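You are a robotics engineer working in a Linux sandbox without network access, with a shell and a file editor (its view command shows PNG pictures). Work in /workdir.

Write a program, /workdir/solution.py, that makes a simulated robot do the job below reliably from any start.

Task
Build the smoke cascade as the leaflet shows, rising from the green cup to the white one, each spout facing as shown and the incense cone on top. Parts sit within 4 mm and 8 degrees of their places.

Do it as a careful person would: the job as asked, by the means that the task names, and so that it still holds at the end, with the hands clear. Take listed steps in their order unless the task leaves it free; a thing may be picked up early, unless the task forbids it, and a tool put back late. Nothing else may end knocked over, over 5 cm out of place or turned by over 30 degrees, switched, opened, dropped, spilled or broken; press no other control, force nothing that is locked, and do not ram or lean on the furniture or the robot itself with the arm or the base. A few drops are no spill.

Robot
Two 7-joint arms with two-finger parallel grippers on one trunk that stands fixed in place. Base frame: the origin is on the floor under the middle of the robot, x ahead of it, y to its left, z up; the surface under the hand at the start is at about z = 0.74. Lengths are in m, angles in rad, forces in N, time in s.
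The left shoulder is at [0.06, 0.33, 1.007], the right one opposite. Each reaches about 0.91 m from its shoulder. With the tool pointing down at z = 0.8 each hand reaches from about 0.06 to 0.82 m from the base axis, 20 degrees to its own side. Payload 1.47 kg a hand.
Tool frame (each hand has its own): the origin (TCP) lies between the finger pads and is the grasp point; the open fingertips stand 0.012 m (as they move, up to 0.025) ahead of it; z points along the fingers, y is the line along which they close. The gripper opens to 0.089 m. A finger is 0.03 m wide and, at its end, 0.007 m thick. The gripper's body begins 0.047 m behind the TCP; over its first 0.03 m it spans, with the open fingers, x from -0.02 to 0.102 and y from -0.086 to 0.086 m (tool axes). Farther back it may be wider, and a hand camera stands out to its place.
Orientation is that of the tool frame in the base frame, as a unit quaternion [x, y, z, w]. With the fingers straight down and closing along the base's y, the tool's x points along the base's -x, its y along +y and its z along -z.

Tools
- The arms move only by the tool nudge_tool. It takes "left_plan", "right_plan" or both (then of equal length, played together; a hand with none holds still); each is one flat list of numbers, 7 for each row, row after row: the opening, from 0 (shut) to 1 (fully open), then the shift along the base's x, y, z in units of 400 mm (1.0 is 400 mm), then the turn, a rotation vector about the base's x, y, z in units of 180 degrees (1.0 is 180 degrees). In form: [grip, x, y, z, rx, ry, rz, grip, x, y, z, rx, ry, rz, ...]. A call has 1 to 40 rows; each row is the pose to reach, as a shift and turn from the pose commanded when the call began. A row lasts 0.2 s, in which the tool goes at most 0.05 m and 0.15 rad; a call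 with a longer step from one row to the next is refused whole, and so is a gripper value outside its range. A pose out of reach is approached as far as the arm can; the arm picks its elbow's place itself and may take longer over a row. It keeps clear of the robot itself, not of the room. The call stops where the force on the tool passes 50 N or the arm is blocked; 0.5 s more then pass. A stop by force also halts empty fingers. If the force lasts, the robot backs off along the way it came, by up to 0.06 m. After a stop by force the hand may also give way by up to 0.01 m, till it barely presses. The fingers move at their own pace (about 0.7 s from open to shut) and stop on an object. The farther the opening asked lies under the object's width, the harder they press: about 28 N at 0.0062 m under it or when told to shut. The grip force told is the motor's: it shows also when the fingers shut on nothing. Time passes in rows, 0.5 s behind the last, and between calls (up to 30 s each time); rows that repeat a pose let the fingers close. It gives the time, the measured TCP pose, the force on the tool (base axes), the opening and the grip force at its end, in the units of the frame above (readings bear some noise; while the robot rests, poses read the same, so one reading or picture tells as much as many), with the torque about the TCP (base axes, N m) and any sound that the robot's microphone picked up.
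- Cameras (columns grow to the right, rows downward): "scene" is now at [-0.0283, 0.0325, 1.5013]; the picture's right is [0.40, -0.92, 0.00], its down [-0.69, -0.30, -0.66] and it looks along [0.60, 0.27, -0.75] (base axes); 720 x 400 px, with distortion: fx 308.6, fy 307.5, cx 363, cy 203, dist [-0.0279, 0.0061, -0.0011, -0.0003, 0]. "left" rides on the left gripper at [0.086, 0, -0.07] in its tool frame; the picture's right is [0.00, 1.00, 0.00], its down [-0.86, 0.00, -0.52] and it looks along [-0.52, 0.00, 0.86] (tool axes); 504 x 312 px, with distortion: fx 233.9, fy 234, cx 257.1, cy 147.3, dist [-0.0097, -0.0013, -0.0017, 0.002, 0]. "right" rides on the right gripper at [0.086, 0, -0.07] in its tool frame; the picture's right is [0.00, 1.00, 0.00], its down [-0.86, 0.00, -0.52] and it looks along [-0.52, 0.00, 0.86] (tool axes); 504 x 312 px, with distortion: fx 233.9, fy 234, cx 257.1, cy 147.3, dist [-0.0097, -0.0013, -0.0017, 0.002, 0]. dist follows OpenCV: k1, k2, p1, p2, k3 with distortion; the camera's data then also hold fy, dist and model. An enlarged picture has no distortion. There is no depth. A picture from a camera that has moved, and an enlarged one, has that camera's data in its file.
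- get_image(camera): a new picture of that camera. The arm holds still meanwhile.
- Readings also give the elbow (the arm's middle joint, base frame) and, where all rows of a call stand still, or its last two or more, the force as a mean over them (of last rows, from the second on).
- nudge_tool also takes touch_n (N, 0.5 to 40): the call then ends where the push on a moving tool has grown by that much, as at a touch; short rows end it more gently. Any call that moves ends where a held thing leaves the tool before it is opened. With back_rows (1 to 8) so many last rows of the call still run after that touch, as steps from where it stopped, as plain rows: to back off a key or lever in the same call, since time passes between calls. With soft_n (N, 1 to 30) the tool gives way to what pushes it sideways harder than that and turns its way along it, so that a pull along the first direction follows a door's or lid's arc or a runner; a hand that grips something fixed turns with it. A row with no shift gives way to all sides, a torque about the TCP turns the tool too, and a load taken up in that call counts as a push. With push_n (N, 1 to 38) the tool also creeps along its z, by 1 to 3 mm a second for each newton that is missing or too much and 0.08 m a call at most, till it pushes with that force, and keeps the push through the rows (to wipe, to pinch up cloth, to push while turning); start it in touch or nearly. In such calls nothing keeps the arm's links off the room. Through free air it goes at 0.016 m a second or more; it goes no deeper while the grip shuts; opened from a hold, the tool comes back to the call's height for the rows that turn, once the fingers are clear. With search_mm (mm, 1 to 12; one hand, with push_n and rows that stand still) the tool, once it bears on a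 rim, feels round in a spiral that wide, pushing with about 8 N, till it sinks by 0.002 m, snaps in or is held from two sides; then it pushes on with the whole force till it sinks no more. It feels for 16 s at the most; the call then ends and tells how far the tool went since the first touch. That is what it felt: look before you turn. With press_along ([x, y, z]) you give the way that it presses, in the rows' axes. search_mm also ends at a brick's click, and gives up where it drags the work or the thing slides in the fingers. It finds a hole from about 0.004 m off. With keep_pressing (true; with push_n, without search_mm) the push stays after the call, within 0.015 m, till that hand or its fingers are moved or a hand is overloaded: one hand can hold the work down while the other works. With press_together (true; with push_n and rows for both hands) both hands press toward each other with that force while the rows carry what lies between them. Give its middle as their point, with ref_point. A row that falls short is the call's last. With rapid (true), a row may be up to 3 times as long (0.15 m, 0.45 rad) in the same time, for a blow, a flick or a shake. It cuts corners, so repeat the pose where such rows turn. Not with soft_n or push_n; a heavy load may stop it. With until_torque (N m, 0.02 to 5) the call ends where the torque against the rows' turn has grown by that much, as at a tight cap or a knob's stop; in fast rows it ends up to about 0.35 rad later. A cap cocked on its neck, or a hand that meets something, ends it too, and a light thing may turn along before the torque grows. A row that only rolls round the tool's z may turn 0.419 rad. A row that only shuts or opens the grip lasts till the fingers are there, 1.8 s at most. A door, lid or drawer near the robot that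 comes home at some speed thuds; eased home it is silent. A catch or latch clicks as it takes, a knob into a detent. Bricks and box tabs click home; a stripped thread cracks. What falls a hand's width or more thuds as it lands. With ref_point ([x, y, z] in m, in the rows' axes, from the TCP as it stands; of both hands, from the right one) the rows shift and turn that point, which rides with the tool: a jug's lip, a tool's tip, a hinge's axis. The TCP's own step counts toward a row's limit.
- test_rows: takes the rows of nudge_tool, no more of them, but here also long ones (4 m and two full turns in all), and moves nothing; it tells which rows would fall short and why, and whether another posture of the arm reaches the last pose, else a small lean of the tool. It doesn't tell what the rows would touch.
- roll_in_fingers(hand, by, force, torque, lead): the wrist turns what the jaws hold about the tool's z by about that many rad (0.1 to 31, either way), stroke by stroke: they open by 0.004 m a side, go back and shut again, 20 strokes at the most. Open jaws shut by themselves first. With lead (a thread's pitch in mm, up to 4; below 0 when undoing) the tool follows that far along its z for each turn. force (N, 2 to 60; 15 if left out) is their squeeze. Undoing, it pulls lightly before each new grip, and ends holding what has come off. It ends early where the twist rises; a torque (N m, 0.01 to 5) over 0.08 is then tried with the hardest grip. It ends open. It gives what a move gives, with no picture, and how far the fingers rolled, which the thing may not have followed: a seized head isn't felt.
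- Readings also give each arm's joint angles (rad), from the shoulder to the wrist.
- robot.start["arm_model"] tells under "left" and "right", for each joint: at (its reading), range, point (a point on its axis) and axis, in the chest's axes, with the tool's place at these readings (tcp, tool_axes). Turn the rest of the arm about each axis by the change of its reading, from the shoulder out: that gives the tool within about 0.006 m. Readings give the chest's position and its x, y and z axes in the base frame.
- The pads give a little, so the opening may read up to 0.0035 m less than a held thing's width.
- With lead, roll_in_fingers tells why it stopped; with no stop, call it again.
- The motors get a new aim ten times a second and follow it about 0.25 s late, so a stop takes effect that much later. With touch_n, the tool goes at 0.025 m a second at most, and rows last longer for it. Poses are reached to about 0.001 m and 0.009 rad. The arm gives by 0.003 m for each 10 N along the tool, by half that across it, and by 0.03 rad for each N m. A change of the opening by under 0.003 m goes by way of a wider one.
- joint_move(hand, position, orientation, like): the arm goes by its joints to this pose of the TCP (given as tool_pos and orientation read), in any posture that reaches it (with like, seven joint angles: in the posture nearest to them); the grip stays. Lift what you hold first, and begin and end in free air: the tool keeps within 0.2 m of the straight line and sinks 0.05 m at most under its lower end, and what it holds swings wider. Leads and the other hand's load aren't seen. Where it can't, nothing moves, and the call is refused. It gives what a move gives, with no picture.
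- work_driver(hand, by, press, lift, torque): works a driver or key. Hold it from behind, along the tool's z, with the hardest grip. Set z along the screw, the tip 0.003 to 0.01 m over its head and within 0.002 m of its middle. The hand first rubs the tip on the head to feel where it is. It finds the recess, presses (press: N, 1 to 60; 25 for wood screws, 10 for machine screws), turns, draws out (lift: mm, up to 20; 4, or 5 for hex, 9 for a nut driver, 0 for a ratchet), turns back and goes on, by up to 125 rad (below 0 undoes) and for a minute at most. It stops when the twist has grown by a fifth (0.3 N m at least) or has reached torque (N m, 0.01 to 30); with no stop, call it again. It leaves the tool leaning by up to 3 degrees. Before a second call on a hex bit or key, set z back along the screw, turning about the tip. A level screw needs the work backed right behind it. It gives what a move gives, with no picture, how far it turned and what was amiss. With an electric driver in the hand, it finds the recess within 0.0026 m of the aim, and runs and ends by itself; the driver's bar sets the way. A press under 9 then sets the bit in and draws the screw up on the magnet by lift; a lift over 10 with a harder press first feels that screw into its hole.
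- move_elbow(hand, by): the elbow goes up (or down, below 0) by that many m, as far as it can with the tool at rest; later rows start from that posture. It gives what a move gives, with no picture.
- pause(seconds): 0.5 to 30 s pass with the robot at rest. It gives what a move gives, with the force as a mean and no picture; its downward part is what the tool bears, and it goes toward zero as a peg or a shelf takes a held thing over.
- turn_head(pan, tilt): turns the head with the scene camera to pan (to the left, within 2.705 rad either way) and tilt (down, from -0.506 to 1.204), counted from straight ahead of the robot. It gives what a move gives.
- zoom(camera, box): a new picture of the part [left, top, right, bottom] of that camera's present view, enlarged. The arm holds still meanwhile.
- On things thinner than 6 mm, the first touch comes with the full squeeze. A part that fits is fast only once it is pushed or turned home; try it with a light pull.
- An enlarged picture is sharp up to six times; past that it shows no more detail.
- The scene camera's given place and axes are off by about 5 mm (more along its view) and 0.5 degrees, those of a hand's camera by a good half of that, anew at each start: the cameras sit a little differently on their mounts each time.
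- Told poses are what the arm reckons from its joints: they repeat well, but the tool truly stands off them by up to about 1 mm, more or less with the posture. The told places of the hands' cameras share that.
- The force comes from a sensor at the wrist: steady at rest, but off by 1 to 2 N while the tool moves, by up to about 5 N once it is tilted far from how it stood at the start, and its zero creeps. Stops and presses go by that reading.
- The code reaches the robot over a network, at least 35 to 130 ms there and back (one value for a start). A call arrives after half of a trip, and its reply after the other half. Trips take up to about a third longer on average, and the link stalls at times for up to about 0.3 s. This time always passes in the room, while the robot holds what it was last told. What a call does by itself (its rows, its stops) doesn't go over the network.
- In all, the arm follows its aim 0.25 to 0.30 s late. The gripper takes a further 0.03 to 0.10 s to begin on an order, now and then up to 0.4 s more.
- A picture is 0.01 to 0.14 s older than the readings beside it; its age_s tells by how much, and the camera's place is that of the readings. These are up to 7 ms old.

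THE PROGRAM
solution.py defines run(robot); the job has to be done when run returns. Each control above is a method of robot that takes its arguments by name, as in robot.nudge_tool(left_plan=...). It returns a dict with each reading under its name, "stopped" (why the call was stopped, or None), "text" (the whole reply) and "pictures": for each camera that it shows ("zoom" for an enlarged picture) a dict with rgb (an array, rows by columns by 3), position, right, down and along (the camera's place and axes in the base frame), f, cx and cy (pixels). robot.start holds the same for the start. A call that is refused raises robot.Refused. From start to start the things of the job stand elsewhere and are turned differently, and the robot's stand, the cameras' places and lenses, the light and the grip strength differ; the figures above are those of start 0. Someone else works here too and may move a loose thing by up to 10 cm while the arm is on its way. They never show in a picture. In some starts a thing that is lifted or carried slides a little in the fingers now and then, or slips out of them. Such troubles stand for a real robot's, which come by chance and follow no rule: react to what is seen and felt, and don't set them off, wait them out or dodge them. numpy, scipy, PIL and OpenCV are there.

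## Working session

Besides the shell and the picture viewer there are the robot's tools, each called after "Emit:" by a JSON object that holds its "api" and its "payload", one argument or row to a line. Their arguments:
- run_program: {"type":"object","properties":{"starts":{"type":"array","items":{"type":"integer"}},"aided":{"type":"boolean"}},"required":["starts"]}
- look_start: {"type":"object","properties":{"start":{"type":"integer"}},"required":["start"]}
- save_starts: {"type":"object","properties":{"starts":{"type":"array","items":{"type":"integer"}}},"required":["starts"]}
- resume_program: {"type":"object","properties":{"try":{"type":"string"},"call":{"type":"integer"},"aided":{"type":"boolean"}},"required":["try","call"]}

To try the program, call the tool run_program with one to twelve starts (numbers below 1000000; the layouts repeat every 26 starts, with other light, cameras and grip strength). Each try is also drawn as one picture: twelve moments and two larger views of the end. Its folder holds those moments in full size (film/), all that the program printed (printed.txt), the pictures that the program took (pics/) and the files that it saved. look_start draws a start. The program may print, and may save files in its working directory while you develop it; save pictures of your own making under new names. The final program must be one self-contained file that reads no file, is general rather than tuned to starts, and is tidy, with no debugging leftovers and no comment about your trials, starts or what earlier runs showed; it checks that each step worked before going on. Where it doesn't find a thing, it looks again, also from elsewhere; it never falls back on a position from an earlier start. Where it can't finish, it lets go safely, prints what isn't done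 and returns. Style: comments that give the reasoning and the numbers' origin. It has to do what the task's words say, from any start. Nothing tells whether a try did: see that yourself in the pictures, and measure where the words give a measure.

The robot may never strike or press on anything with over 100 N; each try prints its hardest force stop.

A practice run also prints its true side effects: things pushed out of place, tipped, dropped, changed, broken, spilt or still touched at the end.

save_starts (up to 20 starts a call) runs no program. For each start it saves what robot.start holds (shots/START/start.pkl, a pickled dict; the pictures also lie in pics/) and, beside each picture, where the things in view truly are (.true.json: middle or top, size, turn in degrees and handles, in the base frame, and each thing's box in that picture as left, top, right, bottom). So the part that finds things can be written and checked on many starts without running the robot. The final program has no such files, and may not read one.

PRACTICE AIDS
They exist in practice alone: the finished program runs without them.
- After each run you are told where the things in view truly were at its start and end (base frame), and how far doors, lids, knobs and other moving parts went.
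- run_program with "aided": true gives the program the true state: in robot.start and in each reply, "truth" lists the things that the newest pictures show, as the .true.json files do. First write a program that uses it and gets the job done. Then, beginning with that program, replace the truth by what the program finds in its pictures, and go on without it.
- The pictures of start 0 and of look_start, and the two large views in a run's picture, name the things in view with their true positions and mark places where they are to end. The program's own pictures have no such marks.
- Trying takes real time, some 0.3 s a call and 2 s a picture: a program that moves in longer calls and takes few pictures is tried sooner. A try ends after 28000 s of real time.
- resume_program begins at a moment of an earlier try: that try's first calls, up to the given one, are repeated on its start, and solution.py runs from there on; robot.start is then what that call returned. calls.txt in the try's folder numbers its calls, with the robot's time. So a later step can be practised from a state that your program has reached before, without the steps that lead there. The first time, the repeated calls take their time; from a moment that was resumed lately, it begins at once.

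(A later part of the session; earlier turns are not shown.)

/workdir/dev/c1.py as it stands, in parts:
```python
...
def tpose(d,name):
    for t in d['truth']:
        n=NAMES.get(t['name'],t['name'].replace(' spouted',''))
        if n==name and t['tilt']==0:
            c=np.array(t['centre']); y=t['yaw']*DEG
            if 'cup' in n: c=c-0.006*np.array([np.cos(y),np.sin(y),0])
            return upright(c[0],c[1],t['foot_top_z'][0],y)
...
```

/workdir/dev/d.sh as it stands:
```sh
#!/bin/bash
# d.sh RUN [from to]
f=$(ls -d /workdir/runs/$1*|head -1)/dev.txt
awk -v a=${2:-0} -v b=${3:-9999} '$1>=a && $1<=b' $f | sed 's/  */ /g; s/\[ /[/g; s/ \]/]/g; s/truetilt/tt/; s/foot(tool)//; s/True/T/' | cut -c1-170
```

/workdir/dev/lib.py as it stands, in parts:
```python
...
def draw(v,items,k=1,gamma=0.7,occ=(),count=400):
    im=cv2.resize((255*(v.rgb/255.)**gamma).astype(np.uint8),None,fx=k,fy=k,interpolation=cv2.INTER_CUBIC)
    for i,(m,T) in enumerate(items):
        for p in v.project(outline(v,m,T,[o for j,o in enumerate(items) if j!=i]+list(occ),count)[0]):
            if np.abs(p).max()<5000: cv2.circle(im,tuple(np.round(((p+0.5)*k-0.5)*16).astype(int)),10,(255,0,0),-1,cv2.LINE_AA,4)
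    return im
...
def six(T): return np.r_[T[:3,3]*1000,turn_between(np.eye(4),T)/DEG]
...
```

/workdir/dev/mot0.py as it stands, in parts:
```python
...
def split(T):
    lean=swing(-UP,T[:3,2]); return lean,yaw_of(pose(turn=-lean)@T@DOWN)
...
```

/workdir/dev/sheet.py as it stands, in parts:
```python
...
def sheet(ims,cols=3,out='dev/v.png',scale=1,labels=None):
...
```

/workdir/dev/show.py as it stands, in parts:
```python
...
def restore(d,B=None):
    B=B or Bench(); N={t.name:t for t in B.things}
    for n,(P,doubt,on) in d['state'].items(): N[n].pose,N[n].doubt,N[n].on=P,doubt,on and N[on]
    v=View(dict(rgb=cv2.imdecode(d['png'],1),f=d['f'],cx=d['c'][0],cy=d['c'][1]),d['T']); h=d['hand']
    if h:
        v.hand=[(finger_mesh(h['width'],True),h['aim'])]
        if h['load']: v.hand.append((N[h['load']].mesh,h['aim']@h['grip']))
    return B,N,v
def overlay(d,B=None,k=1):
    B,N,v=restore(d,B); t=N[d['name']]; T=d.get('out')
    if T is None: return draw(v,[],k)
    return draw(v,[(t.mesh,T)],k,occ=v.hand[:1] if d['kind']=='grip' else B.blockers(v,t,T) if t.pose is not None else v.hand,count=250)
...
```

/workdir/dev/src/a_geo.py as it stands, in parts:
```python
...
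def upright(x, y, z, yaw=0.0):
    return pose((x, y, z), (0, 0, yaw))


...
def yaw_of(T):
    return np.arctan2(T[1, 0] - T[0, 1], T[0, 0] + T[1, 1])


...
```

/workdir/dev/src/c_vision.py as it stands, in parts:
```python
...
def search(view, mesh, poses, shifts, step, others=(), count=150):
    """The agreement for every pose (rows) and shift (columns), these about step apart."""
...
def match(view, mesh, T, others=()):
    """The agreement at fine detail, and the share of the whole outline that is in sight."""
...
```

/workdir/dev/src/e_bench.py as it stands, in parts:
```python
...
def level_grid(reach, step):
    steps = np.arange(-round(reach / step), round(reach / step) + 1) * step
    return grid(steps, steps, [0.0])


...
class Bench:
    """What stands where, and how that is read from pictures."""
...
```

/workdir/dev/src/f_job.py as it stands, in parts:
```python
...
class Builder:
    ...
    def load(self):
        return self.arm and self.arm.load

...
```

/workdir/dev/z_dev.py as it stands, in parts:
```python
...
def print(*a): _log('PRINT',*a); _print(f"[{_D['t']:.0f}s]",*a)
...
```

```bash
cd /workdir/dev; F='DROP|PLAN|pin|find|PRINT|CANT|MOVEFAIL|STOP|FORCE|False|touch'; ./d.sh 025_start27 50 | grep -E "$F" | grep -v "dropped" | cut -d' ' -f2- | cut -c1-150
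```

```text
51.3 #33 PLAN shortest stem left c0.2 w12 tilt0 post[84.7 1.3] 0.0s
68.9 #44 DROP shortest stem at [659.8 204. 871.] basin 180.5818540782325
70.5 #46 v12 find shortest stem T 0.7s lean90 err [-0.4 2.7 -0.] -0.0 tt 90
78.6 #50 v13 pin shortest stem T 2.7s lean90 up0.0 err [0.1 1.1 0.1] -0.8 tt 90 90:0.86 90:0.86 90:0.86 90:0.86 88:0.85 87:0.83
82.2 #53 CANT left left hand would fall short: row 11, 12, 13 (row 11: joint 7 at its end (1 is at the shoulder); short by 0.006 m and 0.785 rad; anot
82.2 #54 PLAN shortest stem left c52.2 w12 tilt6 post[18.7 -0.5] -> [661.7 -27.5] tilt6 lean90 1.8s
104.6 #66 lower 30.0 left 8.9 F[0.3, 0.1, 0.6] touch side[-0.3 0.5]
112.3 #71 v16 find shortest stem T 0.8s lean87 err [-0. 0.1 1.2] 2.3 tt 90
118.2 #75 v17 pin shortest stem T 2.1s lean90 up0.0 err [-0.2 0. 0.1] -0.2 tt 90 90:0.95 90:0.96 90:0.94 90:0.95 90:0.95 90:0.96
127.6 #78 PLAN shortest stem right c6.1 w12 tilt-48 post[212.6 -0.2] -> [640. -40.] tilt42 lean0 5.6s
146.2 #87 lower 30.0 left 10.6 F[-0.8, -0.3, 0.3] touch side[-0. -0.3]
152.8 #92 PLAN shortest stem right c0.1 w12 tilt0 post[75.2 2.] 0.0s
193.4 #125 v26 track green cup False m0.24 sh1.00 d[10.5 -21.] -3.4 err [21.1 -4.6 0.1] 91.3 tt 0
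197.7 #127 v27 track green cup False m0.41 sh1.00 d[2.2 -8.6] 1.4 err [12.9 8.2 0.1] 96.1 tt 0
199.2 #129 v28 find green cup T 1.7s lean9 err [2.2 0.9 1.8] 3.2 tt 0
206.6 #133 v29 pin green cup T 2.5s lean0 up0.0 err [-0.8 1.6 0.1] 0.3 tt 0 8:0.67 0:0.81 15:0.54 3:0.60 170:0.38 9:0.66
206.6 #133 PLAN green cup right c0.3 w55 tilt0 post[140.9 1.7] 0.0s
229.4 #144 DROP green cup at [487. -71.9 844.6] basin 155.7075994333974
231.2 #146 v32 find green cup T 1.5s lean36 err [-0.4 -0.1 1.7] 0.7 tt 35
238.4 #150 v33 pin green cup T 3.6s lean36 up0.0 err [-0.5 -0.3 1.5] 0.4 tt 35 36:0.77 28:0.54 36:0.77 164:0.31 34:0.59 35:0.70
244.2 #153 PLAN green cup right c-2.4 w58 tilt18 post[177.5 -0.7] -> [480. -280.] tilt-18 lean0 1.3s
264.3 #164 lower 30.0 left 11.2 F[-0.9, -0.2, 0.2] touch side[0.4 -0.1]
270.2 #169 PLAN green cup right c0.2 w55 tilt0 post[147.5 -1.6] 0.0s
300.5 #194 PLAN short stem left c1.3 w12 tilt0 post[100.3 1.4] 0.0s
324.9 #206 DROP short stem at [563.7 175.9 861.2] basin 103.84512749735718
326.4 #208 v44 find short stem T 1.3s lean58 err [-11.5 6.3 -12.3] 28.7 tt 0
333.6 #212 v45 pin short stem T 2.2s lean0 up0.0 err [0.1 0.3 0.] 2.5 tt 0 47:0.32 0:0.84 87:0.49 73:0.48 101:0.35 78:0.34
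333.6 #212 PLAN short stem left c0.8 w12 tilt0 post[190.4 -1.2] 0.0s
371.9 #242 PLAN yellow cup left c0.4 w52 tilt0 post[45.1 -1.4] 0.0s
390.0 #253 DROP yellow cup at [521.8 90.6 900.1] basin 17.397722764477024
396.3 #257 v57 pin yellow cup False 4.8s lean80 up15.1 err [-42.3 15.9 21.9] -104.9 tt 180 17:0.18 80:0.30 66:0.22 96:0.30 29:0.22 153:0.19
403.7 #259 v59 find yellow cup T 3.8s lean21 err [98.1 54.7 -4.7] 144.1 tt 180
414.2 #263 v60 pin yellow cup False 3.3s lean87 up7.1 err [118.3 67.4 9.4] 81.6 tt 180 18:0.05 87:0.36 114:0.18 52:0.15 13:0.25 146:0.24
423.0 #270 v65 find yellow cup T 6.1s lean135 err [6.9 10.6 3.4] 163.2 tt 180
438.5 #275 v68 pin yellow cup T 4.5s lean180 up4.0 err [-1.1 0.1 -3.7] 60.8 tt 180 136:0.31 180:0.81 73:0.38 7:0.80 78:0.37 155:0.30
451.1 #278 PLAN yellow cup right c35.6 w26 tilt-36 post[50.4 -1.7] -> [493.8 -287.9] tilt44 lean100 7.5s
475.9 #290 lower 30.0 left 11.8 F[-1.5, 0.0, 0.9] touch side[0.4 0.1]
482.6 #295 v70 find yellow cup False 1.4s 
488.5 #297 v71 find yellow cup T 1.7s lean37 err [-6. -5.6 0.7] 20.0 tt 54
496.1 #301 v72 pin yellow cup T 2.9s lean55 up0.0 err [-1.2 1.2 1.5] -0.5 tt 54 55:0.75 55:0.71 55:0.72 143:0.27 55:0.71 55:0.70
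496.1 #302 PLAN yellow cup right c-1.7 w54 tilt-24 post[65.1 0.5] -> [480. -280.] tilt31 lean0 2.8s
515.1 #311 lower 30.0 left 12.3 F[-1.1, -0.3, 0.7] touch side[0.3 -0.1]
521.4 #316 PLAN yellow cup right c0.3 w52 tilt0 post[145.3 1.1] 0.0s
555.1 #341 PLAN long stem left c1.3 w12 tilt0 post[60.9 -0.3] 0.0s
582.0 #354 DROP long stem at [680.2 166.4 878.9] basin 172.275483655063
587.3 #361 v85 find long stem T 12.4s lean90 err [6.4 6.4 1.4] -16.9 tt 90
610.0 #366 v86 pin long stem T 1.5s lean89 up0.0 err [-0.2 2.7 1.6] -7.6 tt 90 93:0.88 91:0.88 89:0.88 73:0.73 91:0.89 89:0.88
610.0 #367 CANT left left hand would fall short: row 7, 8, 9, 10 (row 7: joint 7 at its end (1 is at the shoulder); short by 0.003 m and 1.588 rad; an
610.0 #368 CANT left left hand would fall short: row 7, 8, 9, 10 (row 7: joint 7 at its end (1 is at the shoulder); short by 0.003 m and 1.571 rad; an
610.0 #369 CANT left left hand would fall short: row 7, 8, 9, 10 (row 7: joint 7 at its end (1 is at the shoulder); short by 0.003 m and 1.623 rad; an
610.0 #370 CANT left left hand would fall short: row 7, 8, 9, 10 (row 7: joint 7 at its end (1 is at the shoulder); short by 0.002 m and 1.553 rad; an
610.0 #371 CANT left left hand would fall short: row 7, 8, 9, 10 (row 7: joint 7 at its end (1 is at the shoulder); short by 0.002 m and 1.571 rad; an
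610.0 #372 CANT left left hand would fall short: row 7, 8, 9, 10 (row 7: joint 7 at its end (1 is at the shoulder); short by 0.003 m and 1.623 rad; an
610.0 #373 CANT left left hand would fall short: row 10, 11, 12, 13, 14, 15, 16 (row 10: joint 7 at its end (1 is at the shoulder); short by 0.013 m a
610.0 #374 CANT left left hand would fall short: row 10, 11, 12, 13, 14, 15 (row 10: joint 7 at its end (1 is at the shoulder); short by 0.015 m and 1
610.0 #375 CANT left left hand would fall short: row 7, 8, 9, 10 (row 7: joint 7 at its end (1 is at the shoulder); short by 0.004 m and 1.658 rad; an
610.0 #376 CANT left left hand would fall short: row 9, 10, 11, 12, 13, 14, 15 (row 9: joint 7 at its end (1 is at the shoulder); short by 0.016 m and
610.0 #377 PLAN long stem left c57.7 w13 tilt30 post[62.5 -1.9] -> [504.5 -237.6] tilt30 lean91 13.5s
633.7 #389 lower 30.0 left 9.9 F[0.2, 0.3, 0.9] touch side[-0. 0.3]
639.8 #394 v88 find long stem T 1.8s lean90 err [0.1 -0.5 1.1] 12.1 tt 90
646.4 #398 v89 pin long stem T 1.5s lean82 up0.0 err [0.1 0.8 6.9] 2.0 tt 90 92:0.88 89:0.88 91:0.88 82:0.90 98:0.88 82:0.88
656.5 #401 PLAN long stem right c1.4 w12 tilt36 post[161.2 -0.7] -> [480. -280.] tilt-46 lean0 5.4s
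677.8 #412 lower 30.0 left 11.3 F[-0.4, -0.3, -0.2] touch side[0.3 -0.3]
684.6 #417 v91 track long stem False m0.14 sh1.00 d[-13.9 -2.7] -1.2 err [-39.9 -47.7 43.] 0.9 tt 90
688.9 #419 v92 track long stem False m0.18 sh1.00 d[-14.5 -13.4] 26.5 err [-40.5 -58.4 43.] 28.6 tt 90
690.2 #421 v93 find long stem T 1.4s lean60 err [4.2 -8.9 22.] -13.8 tt 90
697.5 #425 v94 pin long stem T 1.9s lean90 up0.0 err [-0.4 0.9 0.1] -0.5 tt 90 90:0.96 90:0.94 90:0.94 90:0.96 90:0.94 90:0.88
697.5 #426 PLAN long stem right c6.0 w12 tilt-42 post[98.4 -1.4] -> [480. -280.] tilt48 lean0 1.3s
718.6 #436 lower 30.0 left 11.7 F[0.2, 0.3, -0.5] touch side[-0.2 0.1]
725.7 #441 PLAN long stem right c1.3 w12 tilt0 post[155.5 -1.9] 0.0s
764.1 #470 PLAN blue cup right c0.4 w48 tilt0 post[178.2 -0.8] 0.0s
787.8 #482 DROP blue cup at [505.8 -37.2 872.3] basin 117.55015932022324
789.3 #484 v104 find blue cup T 3.2s lean12 err [10.2 -2.6 2.] 27.8 tt 57
798.4 #488 v105 pin blue cup T 3.5s lean58 up0.0 err [-0.3 -0.3 2.6] 0.9 tt 57 21:0.37 66:0.41 58:0.79 74:0.45 46:0.27 71:0.52
798.4 #489 PLAN blue cup right c-1.4 w62 tilt-30 post[96.4 0.1] -> [480. -160.] tilt28 lean0 2.4s
823.6 #501 lower 30.0 left 12.0 F[-0.4, 0.5, -0.1] touch side[0.3 -0.2]
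829.6 #506 PLAN blue cup right c0.4 w48 tilt0 post[175.8 -0.] 0.0s
862.0 #531 PLAN longest stem left c0.6 w12 tilt0 post[86.3 -0.2] 0.0s
884.9 #543 DROP longest stem at [638. 173.2 860.1] basin 141.95417218981643
886.5 #545 v115 find longest stem T 1.9s lean0 err [-1.8 -0.3 -0.] -3.0 tt 0
893.9 #549 v116 pin longest stem T 2.2s lean0 up0.0 err [-0.7 0.4 -0.] -3.2 tt 0 0:0.91 0:0.91 91:0.38 89:0.36 90:0.59 90:0.59
893.9 #549 PLAN longest stem left c0.3 w12 tilt0 post[108.6 1.3] 0.0s
#714 PRINT Trying again: the longest stem does not go home.
#726 PLAN longest stem left c0.8 w12 tilt0 post[66.4 1.7] 0.0s
#756 PLAN white cup left c2.1 w45 tilt16 post[44.6 -1.9] 0.0s
#767 DROP white cup at [644.3 141.3 886.9] basin 129.95896930748415
#769 v139 find white cup T 1.2s lean174 err [0.8 1.1 2.1] 84.0 tt 180
#773 v140 pin white cup T 3.8s lean180 up0.0 err [-0.7 1.2 0.2] -140.4 tt 180 180:0.67 88:0.25 60:0.27 118:0.33 127:0.29 177:0.60
#776 PLAN white cup right c31.3 w26 tilt-48 post[74.5 1.2] -> [493.8 -167.9] tilt32 lean100 8.5s
#788 lower 30.0 left 8.4 F[-0.9, -0.2, 0.5] touch side[0.5 -0.3]
#793 v142 find white cup T 1.4s lean62 err [1.3 2.7 4.5] -53.5 tt 60
#797 v143 pin white cup T 2.5s lean60 up0.0 err [-0.3 0.7 2.4] -0.2 tt 60 61:0.77 99:0.39 60:0.77 60:0.78 23:0.23 146:0.27
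#798 PLAN white cup right c-1.2 w58 tilt30 post[102.1 -1.9] -> [480. -160.] tilt-30 lean0 2.2s
#808 lower 30.0 left 11.2 F[-0.3, -0.4, -0.3] touch side[0.5 0.7]
#813 PLAN white cup right c0.2 w45 tilt0 post[179.4 0.5] 0.0s
#838 PLAN collar right c0.0 w24 tilt0 post[147.1 0.4] 0.1s
#851 DROP collar at [578. -40.2 885.6] basin 125.89121675157818
#853 v153 find collar False 0.9s 
#855 v154 find collar False 0.8s 
#857 v155 find collar False 0.8s 
#864 v159 find collar T 6.0s lean119 err [4.1 9.2 6.4] -0.0 tt 89
#869 v160 pin collar T 0.9s lean90 up0.0 err [-0.4 0.7 1.] 0.0 tt 89 134:0.43 90:0.85 90:0.85 89:0.58 89:0.57 109:0.28
#870 PLAN collar right c5.9 w24 tilt36 post[125. -1.2] -> [520.9 -81.6] tilt-46 lean8 1.1s
#881 lower 30.0 left 10.3 F[-1.1, -0.3, 0.8] touch side[-0.1 0.8]
#886 PLAN collar right c0.0 w24 tilt0 post[200.2 -2.] 0.1s
#914 PLAN incense cone right c0.0 w15 tilt0 post[56. -2.1] 0.0s
#925 DROP incense cone at [671.7 -99.4 850.6] basin 223.58285135755955
#927 v171 find incense cone T 0.9s lean1 err [-0.3 -0.2 0.6] -0.0 tt 0
#931 v172 pin incense cone T 1.2s lean0 up0.0 err [-0.4 0.5 0.3] 0.0 tt 0 1:0.86 1:0.86 64:0.40 40:0.46 155:0.37 70:0.42
#931 PLAN incense cone right c0.0 w15 tilt0 post[61.2 -0.] 0.0s
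#954 PRINT The smoke cascade is built.
```

```bash
cd /workdir/dev; F='DROP|PLAN|pin|find|PRINT|CANT|MOVEFAIL|STOP|FORCE|False|touch'; for r in "30 50 120" "36 50 290" "45 50 2000"; do echo "== $r"; ./d.sh 025_start$r | grep -E "$F" | grep -v "dropped" | cut -d' ' -f2- | cut -c1-150; done
```

```text
== 30 50 120
66.5 #45 DROP shortest stem at [677.7 256.4 890.4] basin 227.98496353977504
72.8 #52 v16 find shortest stem T 8.5s lean44 err [-25.7 69.9 -8.7] -11.4 tt 90
89.8 #57 v17 pin shortest stem T 1.4s lean90 up15.0 err [-9.9 74.2 -8.8] 15.0 tt 90 47:0.13 109:0.35 90:0.68 90:0.67 90:0.66 90:0.68
89.8 #57 PRINT Trying again: the shortest stem lies where no hold on it is free and in reach.
97.7 #64 v22 find shortest stem T 6.6s lean46 err [-25.7 69.6 -8.7] -12.4 tt 90
113.5 #69 v23 pin shortest stem T 1.5s lean90 up14.5 err [-10.1 74.6 -9.3] 17.6 tt 90 39:0.16 90:0.59 108:0.35 90:0.69 62:0.53 90:0.66
113.5 #69 PRINT Trying again: the shortest stem lies where no hold on it is free and in reach.
== 36 50 290
52.8 #35 PLAN shortest stem left c0.7 w12 tilt0 post[163.5 1.] 0.0s
80.9 #49 DROP shortest stem at [452.7 8.8 863.] basin 47.53945729632522
86.1 #53 v13 pin shortest stem T 3.6s lean0 up4.0 err [-0.4 -0.7 -4.] 0.0 tt 0 23:0.46 0:0.77 88:0.39 85:0.11 111:0.16 27:0.42
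86.1 #53 PLAN shortest stem left c0.1 w12 tilt0 post[223.4 -0.7] 0.0s
127.3 #92 PLAN green cup left c0.2 w55 tilt0 post[208.1 -1.8] 0.0s
145.6 #103 DROP green cup at [393.2 -34. 830.] basin 105.40308264581343
147.3 #105 v26 find green cup T 1.9s lean27 err [3.4 7.4 -0.3] 108.2 tt 51
154.7 #109 v27 pin green cup T 3.7s lean52 up0.0 err [-1.5 -0.8 1.6] 0.2 tt 51 31:0.26 52:0.66 52:0.65 61:0.19 43:0.22 52:0.63
154.7 #110 PLAN green cup left c-1.8 w58 tilt24 post[130.1 0.7] -> [320. -40.] tilt-28 lean0 3.4s
177.5 #121 lower 30.0 left 12.0 F[0.2, 1.2, -0.1] touch side[0.3 0.2]
183.1 #126 PLAN green cup left c0.1 w55 tilt0 post[178.8 -0.3] 0.0s
211.2 #152 PLAN short stem left c0.8 w12 tilt0 post[130.4 1.2] 0.0s
230.5 #164 DROP short stem at [478.9 105.3 915.3] basin 115.38522087241864
231.9 #166 v39 find short stem T 1.1s lean76 err [-5.6 1.2 -6.4] -6.0 tt 107
238.9 #170 v42 pin short stem T 2.7s lean72 up4.0 err [-1.3 -1. -3.2] -5.3 tt 107 100:0.61 106:0.15 87:0.02 74:0.67 108:0.88 106:0.67
250.1 #173 PLAN short stem right c49.2 w12 tilt24 post[58.9 -0.7] -> [355.2 -40.] tilt24 lean108 5.5s
260.2 #179 lower 25.0 left 2.7 F[-1.1, 0.3, 0.0] touch side[0.4 0.4]
260.2 #179 PRINT Trying again: the hand met something on its way down to the short stem.
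263.2 #182 v44 find short stem T 1.1s lean81 err [-1. -5.7 -11.9] -3.1 tt 107
270.3 #186 v47 pin short stem T 2.8s lean73 up4.0 err [-0.8 -0. -3.8] -3.9 tt 107 73:0.39 73:0.85 73:0.85 104:0.70 97:0.44 73:0.85
270.3 #187 PLAN short stem right c49.3 w12 tilt18 post[80.3 -0.7] -> [355.4 -40.] tilt18 lean107 2.0s
283.2 #192 lower 25.0 left 2.6 F[-1.1, 0.3, -0.3] touch side[0.1 0.5]
283.2 #192 PRINT Trying again: the hand met something on its way down to the short stem.
286.2 #195 v49 find short stem T 1.1s lean82 err [-1. -6.4 -14.] -6.0 tt 107
== 45 50 2000
62.6 #45 DROP shortest stem at [482. 549.7 817.4] basin 68.23313994383028
64.3 #47 v11 find shortest stem T 0.7s lean89 err [-1.2 1.3 -0.] 0.8 tt 90
71.4 #51 v12 pin shortest stem T 4.6s lean90 up0.0 err [-0. 0.5 0.] 0.2 tt 90 92:0.82 90:0.85 90:0.85 90:0.85 90:0.85 61:0.57
71.4 #52 CANT left left hand would fall short: row 7, 8, 13, 14, 15 (row 7: joint 7 at its end (1 is at the shoulder); short by 0.0 m and 0.349 rad; a
71.4 #52 PRINT Trying again: the shortest stem lies where no hold on it is free and in reach.
75.8 #54 v14 find shortest stem T 0.7s lean37 err [-2.9 5.5 17.8] 15.2 tt 90
82.1 #58 v15 pin shortest stem T 2.2s lean90 up0.0 err [-0.2 0.3 0.] 0.2 tt 90 58:0.54 92:0.84 88:0.85 88:0.85 90:0.87 90:0.87
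82.1 #59 PLAN shortest stem left c53.5 w12 tilt6 post[189.9 2.5] -> [541.7 212.5] tilt6 lean90 1.4s
95.4 #66 lower 25.0 left 13.5 F[0.1, -0.4, 0.3] touch side[0.3 -0.8]
95.4 #66 PRINT Trying again: the hand met something on its way down to the shortest stem.
98.4 #69 v17 find shortest stem T 1.2s lean90 err [0.2 0.6 1.4] 0.5 tt 90
105.8 #73 v18 pin shortest stem T 2.4s lean87 up0.0 err [0.4 0.3 1.3] 1.0 tt 90 93:0.92 93:0.92 87:0.92 87:0.92 79:0.78 74:0.82
105.8 #74 CANT left left hand would fall short: row 11, 12, 13 (row 11: joint 7 at its end (1 is at the shoulder); short by 0.057 m and 0.07 rad; anot
105.8 #74 PRINT Trying again: the shortest stem lies where no hold on it is free and in reach.
110.3 #76 v20 find shortest stem T 0.7s lean76 err [0.7 3.3 7.2] -5.7 tt 90
116.5 #80 v21 pin shortest stem T 2.3s lean89 up0.0 err [-0.1 0.1 0.3] 0.5 tt 90 91:0.91 91:0.91 89:0.89 89:0.91 88:0.87 91:0.87
116.5 #81 PLAN shortest stem left c53.1 w12 tilt6 post[189.8 2.5] -> [541.6 212.5] tilt6 lean91 1.4s
126.2 #86 lower 25.0 left 13.2 F[0.1, 0.2, -0.2] touch side[0.5 -0.3]
126.2 #86 PRINT Trying again: the hand met something on its way down to the shortest stem.
129.2 #89 v23 find shortest stem T 0.8s lean90 err [0.3 1. 0.7] 0.5 tt 90
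136.6 #93 v24 pin shortest stem T 3.2s lean89 up0.0 err [-0.2 -0. 0.3] 0.3 tt 90 91:0.92 91:0.92 89:0.92 89:0.92 91:0.92 74:0.82
136.6 #94 CANT left left hand would fall short: row 11, 12, 13 (row 11: joint 7 at its end (1 is at the shoulder); short by 0.054 m and 0.07 rad; anot
136.6 #95 PLAN shortest stem left c55.0 w12 tilt-36 post[108.9 -1.] -> [541.6 212.5] tilt-36 lean91 2.6s
158.0 #106 lower 30.0 left 9.8 F[-0.1, -0.1, 0.2] touch side[0.4 -0.2]
164.1 #111 v26 find shortest stem T 0.6s lean88 err [-0.2 -1.1 0.7] 3.6 tt 90
170.3 #115 v27 pin shortest stem T 1.1s lean90 up0.0 err [0.3 -0.4 0.] 0.3 tt 90 90:0.78 90:0.94 93:0.90 89:0.80 87:0.90 90:0.94
175.4 #120 PLAN shortest stem left c6.2 w12 tilt-48 post[104.1 -1.5] -> [520. 200.] tilt42 lean0 1.0s
195.4 #130 lower 30.0 left 11.5 F[-0.2, -0.1, 0.9] touch side[0.3 -0.1]
201.5 #135 PLAN shortest stem left c0.0 w12 tilt0 post[204.3 0.8] 0.0s
232.9 #164 PLAN green cup left c0.4 w55 tilt0 post[129.5 0.] 0.0s
251.6 #175 DROP green cup at [587.8 300.6 827.9] basin 203.93151706204583
253.2 #177 v39 find green cup T 2.3s lean26 err [5. 2.2 6.3] 5.9 tt 180
261.2 #181 v40 pin green cup T 3.8s lean179 up0.0 err [0.3 -0.5 0.5] 12.9 tt 180 5:0.46 179:0.65 137:0.27 136:0.25 63:0.25 59:0.22
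261.2 #182 PLAN green cup left c31.3 w26 tilt48 post[55.8 0.7] -> [447.9 294.] tilt-47 lean85 4.8s
275.0 #188 v42 find green cup T 1.9s lean17 err [8.1 -0.9 4.5] -1.8 tt 180
282.5 #192 v43 pin green cup T 2.9s lean180 up0.0 err [0.2 -0. 0.4] 3.0 tt 180 18:0.21 180:0.68 64:0.21 18:0.38 173:0.51 156:0.28
282.5 #193 PLAN green cup left c31.4 w26 tilt-36 post[164.1 -1.8] -> [533.7 208.] tilt44 lean100 5.2s
306.2 #203 lower 30.0 left 12.3 F[0.4, -0.1, 0.4] touch side[-0.3 -0.6]
312.5 #208 v45 find green cup T 1.4s lean60 err [4.2 -6. 6.5] 101.4 tt 59
319.3 #212 v46 pin green cup T 2.4s lean59 up-8.7 err [0.8 -3.4 0.6] 59.8 tt 59 59:0.76 59:0.77 48:0.46 153:0.22 168:0.23 65:0.71
319.3 #213 PLAN green cup left c-1.6 w57 tilt36 post[100.5 2.2] -> [520. 200.] tilt-23 lean0 2.1s
342.7 #225 lower 30.0 left 12.4 F[0.5, -0.2, 0.2] touch side[-0.1 0.5]
348.6 #230 PLAN green cup left c0.1 w55 tilt0 post[202.7 1.8] 0.0s
378.1 #256 PLAN short stem left c1.8 w12 tilt0 post[218.3 1.8] 0.1s
397.2 #268 DROP short stem at [458.5 534.6 871.8] basin 64.37945367040797
398.7 #270 v58 find short stem T 1.0s lean90 err [0.5 0.7 0.4] -44.7 tt 90
405.9 #274 v59 pin short stem T 2.5s lean90 up0.0 err [-0.2 0.2 -0.3] -44.8 tt 90 90:0.86 90:0.85 90:0.86 90:0.93 90:0.93 90:0.86
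405.9 #275 PLAN short stem left c46.6 w15 tilt0 post[162.8 -1.6] -> [552. 218.5] tilt0 lean90 2.4s
430.7 #287 lower 30.0 left 8.6 F[0.3, -0.2, 0.3] touch side[0.1 -0.3]
436.4 #292 v61 find short stem T 1.0s lean39 err [11.7 9.6 24.8] -14.9 tt 90
442.8 #296 v62 pin short stem T 1.4s lean89 up0.0 err [1. 0.2 0.1] 41.7 tt 90 39:0.49 90:0.90 90:0.90 90:0.90 90:0.90 89:0.92
450.3 #299 PLAN short stem right c5.3 w15 tilt-48 post[163.1 0.7] -> [520. 200.] tilt43 lean0 3.9s
469.0 #308 lower 30.0 left 9.3 F[0.3, 0.6, 0.0] touch side[-0.3 0.3]
474.9 #313 PLAN short stem left c2.3 w12 tilt0 post[210.8 0.] 0.1s
521.2 #348 PLAN yellow cup left c1.1 w52 tilt8 post[54.5 -0.8] 0.0s
545.4 #359 DROP yellow cup at [442. 512.8 859.6] basin 64.16829417409105
546.8 #361 v73 find yellow cup T 1.5s lean57 err [4.2 2.6 -0.4] -178.4 tt 1
554.2 #365 v76 pin yellow cup T 4.9s lean6 up4.0 err [1.2 -0.1 -3.1] 2.8 tt 1 35:0.45 13:0.63 16:0.57 31:0.49 90:0.30 6:0.72
554.2 #366 PLAN yellow cup left c1.8 w54 tilt-12 post[174.7 -2.] -> [520. 199.] tilt-16 lean3 12.0s
590.2 #378 lower 30.0 left 8.0 F[0.5, -0.3, -0.2] touch side[0.9 0.3]
595.7 #383 PLAN yellow cup left c0.0 w52 tilt0 post[204.9 0.2] 0.0s
622.8 #407 PLAN long stem left c0.8 w12 tilt0 post[216.1 -0.1] 0.0s
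642.0 #419 DROP long stem at [477. 498.7 887.] basin 25.999999992782993
648.1 #423 v88 pin long stem T 3.4s lean11 up4.0 err [1.2 3.2 -14.9] -2.9 tt 11 11:0.63 83:0.25 95:0.24 98:0.25 82:0.25 74:0.19
648.1 #424 PLAN long stem left c-0.7 w14 tilt-30 post[119.4 1.4] -> [524.5 207.8] tilt-31 lean11 3.7s
667.1 #433 v92 pin long stem T 3.3s lean0 up10.7 err [-0.2 -0.1 2.7] -0.8 tt 0 0:0.81 93:0.07 82:0.18 95:0.26 82:0.24 106:0.32
675.0 #437 PLAN blue cup left c1.0 w48 tilt8 post[54.5 -0.] 0.0s
694.2 #448 DROP blue cup at [484. 488.5 924.2] basin 15.604460005644945
700.3 #452 v99 pin blue cup False 5.6s lean95 up32.6 err [6.5 60.2 35.1] 79.9 tt 20 10:0.17 49:0.22 48:0.19 95:0.25 138:0.13 87:0.10
709.5 #454 v101 find blue cup T 3.6s lean55 err [-38.7 48.2 -3.2] -45.4 tt 20
719.6 #458 v104 pin blue cup False 5.3s lean70 up-0.9 err [-44.9 49.9 -4.2] -47.7 tt 20 70:0.32 74:0.30 74:0.28 102:0.32 98:0.23 114:0.15
729.2 #465 v109 find blue cup T 9.5s lean20 err [-2.4 4.9 -7.3] -1.4 tt 20
750.5 #470 v112 pin blue cup False 5.9s lean21 up9.6 err [-0.3 1.3 2.4] -0.3 tt 20 21:0.59 12:0.54 96:0.23 99:0.26 25:0.24 12:0.41
765.1 #472 v114 find blue cup T 2.1s lean16 err [7.5 2.4 -7.3] 77.5 tt 20
773.5 #476 v117 pin blue cup False 5.4s lean20 up8.6 err [0.1 0.7 1.4] -0.5 tt 20 20:0.54 10:0.33 14:0.25 43:0.29 19:0.29 103:0.14
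781.5 #478 v119 find blue cup T 1.5s lean16 err [2.2 0.7 -6.9] 44.0 tt 20
792.5 #482 v122 pin blue cup False 5.6s lean15 up6.5 err [0.3 5.3 -0.9] 91.6 tt 20 15:0.52 6:0.50 16:0.50 12:0.50 138:0.24 60:0.25
792.5 #482 v123 find blue cup False 0.0s 
801.6 #484 v124 find blue cup T 2.6s lean122 err [49.8 -44.6 1.7] 52.2 tt 20
806.2 #486 v125 track basin False m0.04 sh0.63 d[24.4 -12.8] 3.5 err [23.5 -11.2 1.] 4.2 tt 0
811.1 #488 v127 pin blue cup False 5.2s lean110 up-13.4 err [44.4 -30.4 -8.7] -99.3 tt 20 106:0.25 159:0.22 110:0.30 87:0.28 98:0.19 80:0.24
819.5 #490 v129 find blue cup T 3.4s lean123 
827.9 #494 v130 pin blue cup False 2.4s lean59 up-2.6 126:0.30 57:0.22 64:0.10 56:0.20 123:0.19 59:0.32
834.1 #496 v132 find blue cup T 2.7s lean64 
842.5 #500 v133 pin blue cup False 2.4s lean98 up22.5 65:0.17 88:0.16 73:0.11 104:0.15 19:0.11 98:0.23
849.5 #502 v135 find blue cup T 2.2s lean54 
858.4 #506 v136 pin blue cup False 2.4s lean72 up35.4 64:0.26 63:0.22 64:0.22 82:0.24 95:0.24 72:0.28
863.7 #508 v138 find blue cup T 2.2s lean102 
871.4 #512 v139 pin blue cup False 2.3s lean106 up16.0 106:0.29 87:0.29 62:0.17 28:0.17 58:0.17 106:0.32
879.0 #514 v141 find blue cup T 3.0s lean36 
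893.7 #519 v142 find blue cup T 1.8s lean63 
901.0 #523 v143 pin blue cup False 2.2s lean56 up-15.3 56:0.22 87:0.20 93:0.21 124:0.19 55:0.16 40:0.09
901.0 #523 PRINT Trying again: the blue cup is not to be seen.
905.1 #525 v145 find blue cup T 2.6s lean90 
912.9 #529 v146 pin blue cup False 2.2s lean91 up-1.4 94:0.20 66:0.13 91:0.23 38:0.11 94:0.22 125:0.20
916.9 #531 v148 find blue cup T 2.1s lean83 
928.1 #535 v149 pin blue cup False 2.3s lean90 up18.7 90:0.25 91:0.23 89:0.21 70:0.20 89:0.18 91:0.10
938.3 #537 v151 find blue cup T 3.4s lean49 
948.0 #541 v152 pin blue cup False 2.3s lean76 up30.6 57:0.11 45:0.17 44:0.20 23:0.13 76:0.20 92:0.15
956.2 #548 v157 find blue cup T 8.3s lean20 err [-2.4 5. -7.4] -1.2 tt 20
974.8 #553 v160 pin blue cup False 5.3s lean22 up10.0 err [-0.3 1.6 2.8] -0.2 tt 20 22:0.56 24:0.50 93:0.23 78:0.20 19:0.35 119:0.39
983.9 #555 v162 find blue cup False 1.2s 
987.5 #557 v163 find blue cup T 3.5s lean113 
997.5 #561 v164 pin blue cup False 2.6s lean91 up-11.2 103:0.19 91:0.53 91:0.21 164:0.19 90:0.45 173:0.23
#563 v166 find blue cup T 1.3s lean108 
#567 v167 pin blue cup False 2.6s lean66 up-15.7 96:0.20 66:0.17 66:0.30 79:0.11 101:0.12 89:0.12
#569 v169 find blue cup T 1.7s lean62 err [124.5 40.4 1.] -103.5 tt 20
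#573 v172 pin blue cup False 4.3s lean108 up-20.7 err [112.3 69.8 -13.2] 90.5 tt 20 60:0.23 108:0.30 62:0.23 86:0.21 88:0.22 77:0.20
#575 v174 find blue cup T 1.4s lean24 err [-1.4 11.4 -5.1] 89.0 tt 20
#579 v177 pin blue cup False 5.2s lean16 up6.0 err [-2.4 -0.6 -0.8] 2.4 tt 20 41:0.46 88:0.23 16:0.48 95:0.33 39:0.43 121:0.35
#581 v179 find blue cup T 5.1s lean43 err [38.8 -36.9 -5.6] -67.3 tt 20
#583 v180 track basin False m0.59 sh0.18 d[1.2 0.4] -0.5 err [0.7 0.5 1.] -0.0 tt 0
#585 v182 pin blue cup False 5.3s lean65 up10.0 err [45.9 -29.7 3.8] -76.8 tt 20 65:0.37 110:0.29 43:0.27 88:0.28 32:0.18 112:0.20
#587 v184 find blue cup False 1.5s 
#587 v184 find blue cup False 0.0s 
#589 v185 find blue cup T 1.9s lean123 
#593 v186 pin blue cup False 2.3s lean99 up-14.3 104:0.13 57:0.25 90:0.15 90:0.22 99:0.28 112:0.24
#595 v188 find blue cup T 2.0s lean60 
#599 v189 pin blue cup False 2.4s lean120 up20.8 59:0.23 55:0.22 124:0.16 55:0.28 61:0.24 120:0.28
#599 PRINT Trying again: the blue cup is not to be seen.
#601 v191 find blue cup T 1.1s lean123 
#602 STOP stopped in row 4 (left hand): the force on the tool passed its limit at 50 N (the readings are from after the stop); the commanded pose is n
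#603 MOVEFAIL [392.1 994.2 922.4 -118. 118. 17.8] [390.4 988.1 921.4 -119.3 119. 16.8] [-0.883, 0.873, -0.347, 1.004, 0.15, 1.059, -2.705] (np.float64
#603 PRINT Trying again: the left arm: stopped in row 4 (left hand): the force on the tool passed its limit at 50 N (the readings are from after the s
#605 v192 find blue cup T 4.9s lean63 
#609 v193 pin blue cup False 2.6s lean66 up-23.7 66:0.20 60:0.28 66:0.34 90:0.10 115:0.11 115:0.09
#611 v195 find blue cup T 3.8s lean125 
#614 STOP stopped in row 10 (left hand): the force on the tool passed its limit at 50 N (the readings are from after the stop); the commanded pose is 
#615 MOVEFAIL [469.4 935.1 921.7 -118. -118. -17.8] [415.1 953. 921.1 44.1 166.9 23.5] [-0.52, 0.904, -0.911, 1.223, 0.833, 1.066, 1.18] (np.float64(0
#615 PRINT Trying again: the left arm: stopped in row 10 (left hand): the force on the tool passed its limit at 50 N (the readings are from after the 
#617 v196 find blue cup T 3.1s lean127 
#619 MOVEFAIL [394.4 998.3 922.5 -140.6 -94. -21.3] [354.4 998.4 916.6 -134.1 -104.9 -28.6] [-0.705, 0.85, -0.733, 1.253, 0.733, 0.92, -0.197] (np.flo
#619 PRINT Trying again: the left arm: it fell short.
#620 STOP stopped in row 6 (left hand): the force on the tool passed its limit at 65 N (the readings are from after the stop); the commanded pose is n
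#621 MOVEFAIL [317.8 995.8 940.3 -31.8 159.9 4.8] [400.6 983.8 930.9 114.6 134.2 29.7] [-0.705, 0.883, -0.73, 1.122, 0.763, 1.049, 0.279] (np.float64(
#621 PRINT Stopped: the left arm: stopped in row 6 (left hand): the force on the tool passed its limit at 65 N (the readings are from after the stop);
#622 PRINT Not fitted: blue cup, longest stem, white cup, collar, incense cone.
```

```bash
cd /workdir/dev; cat > show2.py <<'E'
# python3 show2.py RUN:i RUN:j ...
from show import *
B=Bench(); C={}; ims=[]; lab=[]
for a in sys.argv[1:]:
    r,i=a.split(':'); V=C.setdefault(r,None) or load(r)['vis']; C[r]=V
    for i in map(int,i.split(',')):
        im=overlay(V[i],B,1); ims.append(cv2.resize(im,(504,312),interpolation=cv2.INTER_AREA)); lab.append(f"{r[-2:]}:{i} {V[i]['kind']} {V[i]['name']}")
sheet(ims,3,'/workdir/dev/v.png',labels=lab)
E
python3 show2.py 025_start27:26,27 025_start30:13,14,17 025_start45:112,113,15 025_start36:42; grep -E "v(1[1-3][0-9]) " ../runs/025_start27/dev.txt | sed -n 4,16p | sed 's/  */ /g' | cut -c1-150; grep -E "ease" ../runs/025_start27/dev.txt | sed -n 7,12p | cut -c1-150
```

```text
 862.0 #531 v113 track blue cup True m0.83 sh1.00 d[ 0.3 -0.6] -0.1 err [-0.6 1.1 0.2] 0.1 truetilt 0
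 871.9 #535 v114 track longest stem True m0.88 sh0.85 d[0.1 0.3] -0.3 err [-1.3 -0.2 0. ] -0.5 truetilt 0
 886.5 #545 v115 find longest stem True 1.9s lean0 err [-1.8 -0.3 -0. ] -3.0 truetilt 0
 893.9 #549 v116 pin longest stem True 2.2s lean0 up0.0 err [-0.7 0.4 -0. ] -3.2 truetilt 0 0:0.91 0:0.91 91:0.38 89:0.36 90:0.59 90:0.59
 899.4 #552 v118 track longest stem True m0.92 sh1.00 d[-0.1 0.5] 2.7 err [-0.8 0.9 -0. ] -0.5 truetilt 0
 912.0 #560 v119 grip longest stem w11.9 m0.73 foot(tool)[-5.4 -0.3 12.2] [ 0.1 -2.7 0. ] err [ -3.6 0.5 -12.3] -0.1 truetilt 0
 912.0 #560 v120 track basin True m0.84 sh0.54 d[-0.8 -1.4] 0.3 err [-1.3 0.8 1. ] -0.5 truetilt 0
 940.6 #586 v121 grip longest stem w11.9 m0.73 foot(tool)[ 0.6 -0.2 -0.2] [0.1 0.3 0. ] err [ -3.4 0.1 -11.9] -0.3 truetilt 3
 940.6 #586 v122 track basin True m0.81 sh0.53 d[-0. 0.1] 0.3 err [-1.3 0.8 1. ] -0.3 truetilt 0
 968.5 #611 v123 grip longest stem w11.9 m0.71 foot(tool)[ 0.1 0. -0.1] [-0. 0. 0.1] err [ -3.1 0.7 -11.5] -0.3 truetilt 3
 968.5 #611 v124 track basin True m0.81 sh0.53 d[-0.3 -0. ] -0.1 err [-1.6 0.8 1. ] -0.4 truetilt 0
 996.5 #636 v125 grip longest stem w11.9 m0.73 foot(tool)[ 0.2 -0.2 -0.1] [0.1 0.1 0. ] err [ -3.1 0.4 -11.9] -0.4 truetilt 3
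 996.5 #636 v126 track basin True m0.80 sh0.53 d[ 0.1 -0. ] 0.1 err [-1.5 0.8 1. ] -0.3 truetilt 0
 928.7 #575 ease left 5.4 side[-1.2  0.6] 20 18 16 14 12 10 8 6 5/3 5/3 5/3 5/3 5/3
 936.2 #582 ease left -2.5 side[ 1.  -0.1] -15 -12 -9 -6 -3 -1 2
 957.8 #601 ease left 5.6 side[-1.6  0.3] 20 18 16 14 12 10 8 6 6/3 6/3 6/3 6/3 6/4
 964.1 #607 ease left -0.6 side[ 0.7 -0.1] -15 -11 -8 -5 -3 1
 984.6 #625 ease left 5.7 side[-1.6  0.8] 20 17 15 13 11 8 6 6/3 6/3 6/4 6/3 6/3
 992.0 #632 ease left -1.8 side[ 0.9 -0.1] -15 -12 -9 -6 -4 -1 2
```

View /workdir/dev/v.png

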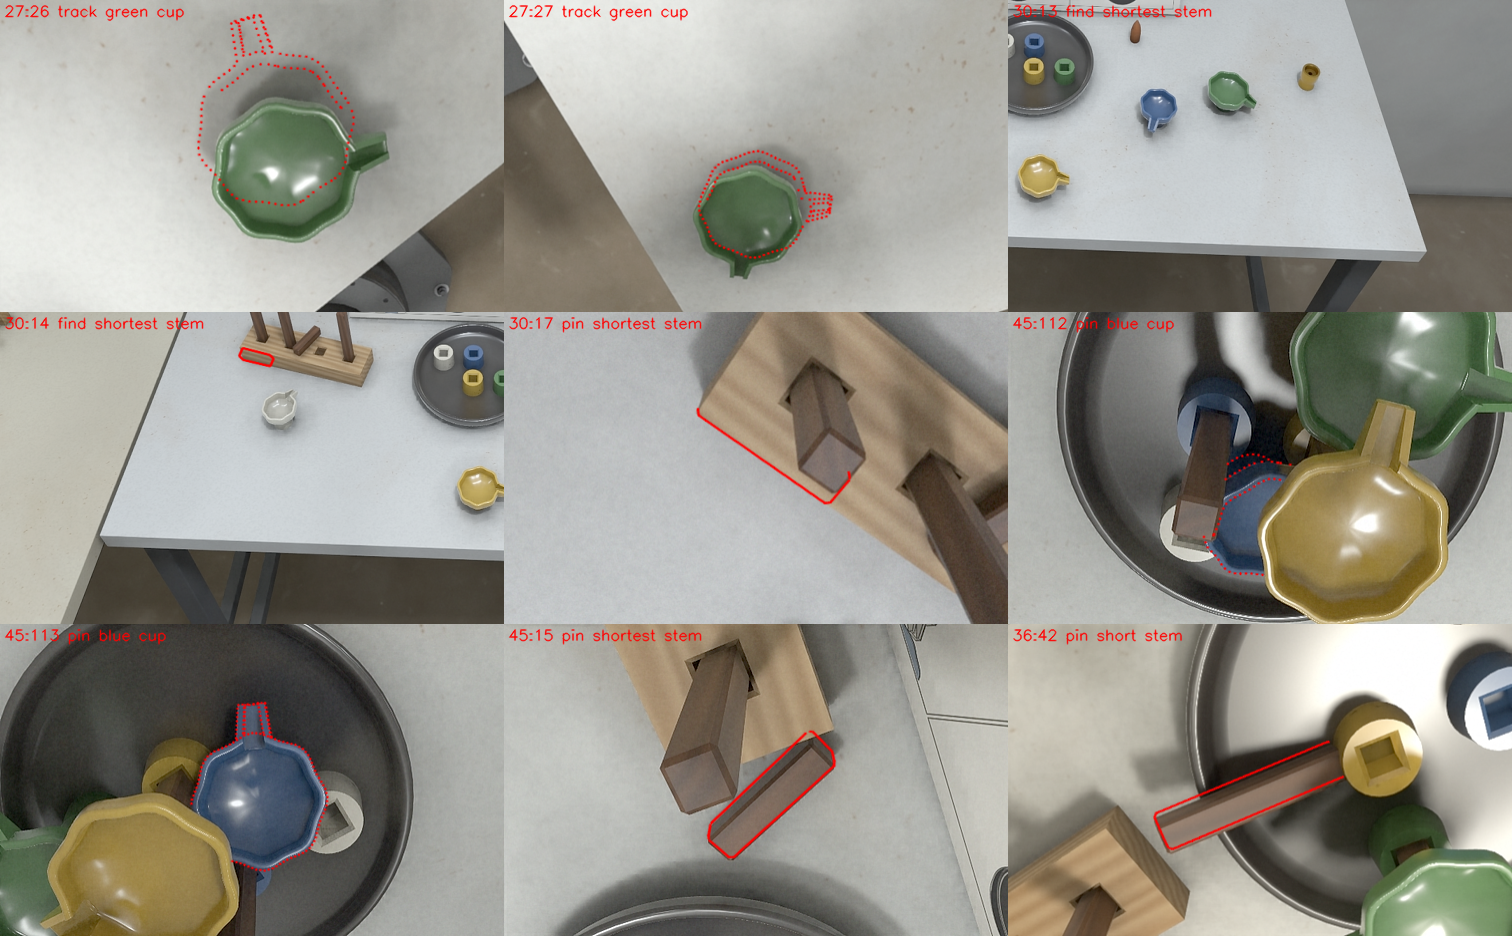

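```bash
cd /workdir/dev; cat > g1.py <<'E'
from show import *
ims=[]
for run,i in (('025_start27',119),('024_start48',38)):
    V=load(run)['vis']; d=V[i]; B,N,v=restore(d); t=N[d['name']]; h=d['hand']; E=h['aim']@h['grip']
    for T in (E,d['out']):
        print(match(v,t.mesh,T,v.hand[:1])); ims.append(draw(v,[(t.mesh,T)],1.4,occ=v.hand[:1],count=120))
sheet(ims,2,'v.png')
V=load('025_start27')['vis']; d=V[26]; B,N,v=restore(d); t=N[d['name']]; print(six(t.pose),[x for x in d['truth'] if 'green' in x['name']])
from c1 import tpose
T=tpose(d,t.name); P=upright(*T[:3,3],yaw_of(t.pose)); print(six(T))
step=0.03/9
for Q in (T,P,d['out']): print(search(v,t.mesh,[Q],level_grid(step,step),step).round(2), match(v,t.mesh,Q))
E
python3 g1.py
```

```text
(np.float32(0.6787584), np.float64(1.0))
(np.float32(0.7324426), np.float64(1.0))
(np.float32(0.73250353), np.float64(0.8625))
(np.float32(0.76384544), np.float64(0.945))
[ 479.75 -302.82  740.     -0.     -0.    -26.29] [{'name': 'green spouted cup', 'centre': [0.474, -0.322, 0.756], 'size': [0.068, 0.056, 0.032], 'yaw': -121.0, 'tilt': 0, 'foot_top_z': [0.74, 0.772]}]
[ 477.09 -316.86  740.     -0.     -0.   -121.  ]
[[0.33 0.58 0.56 0.46 0.52 0.57 0.36 0.56 0.45]] (np.float32(0.47671577), np.float64(1.0))
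[[0.2  0.36 0.26 0.28 0.31 0.34 0.2  0.33 0.3 ]] (np.float32(0.33833152), np.float64(1.0))
[[0.34 0.36 0.34 0.33 0.4  0.42 0.19 0.33 0.28]] (np.float32(0.24261612), np.float64(1.0))
```

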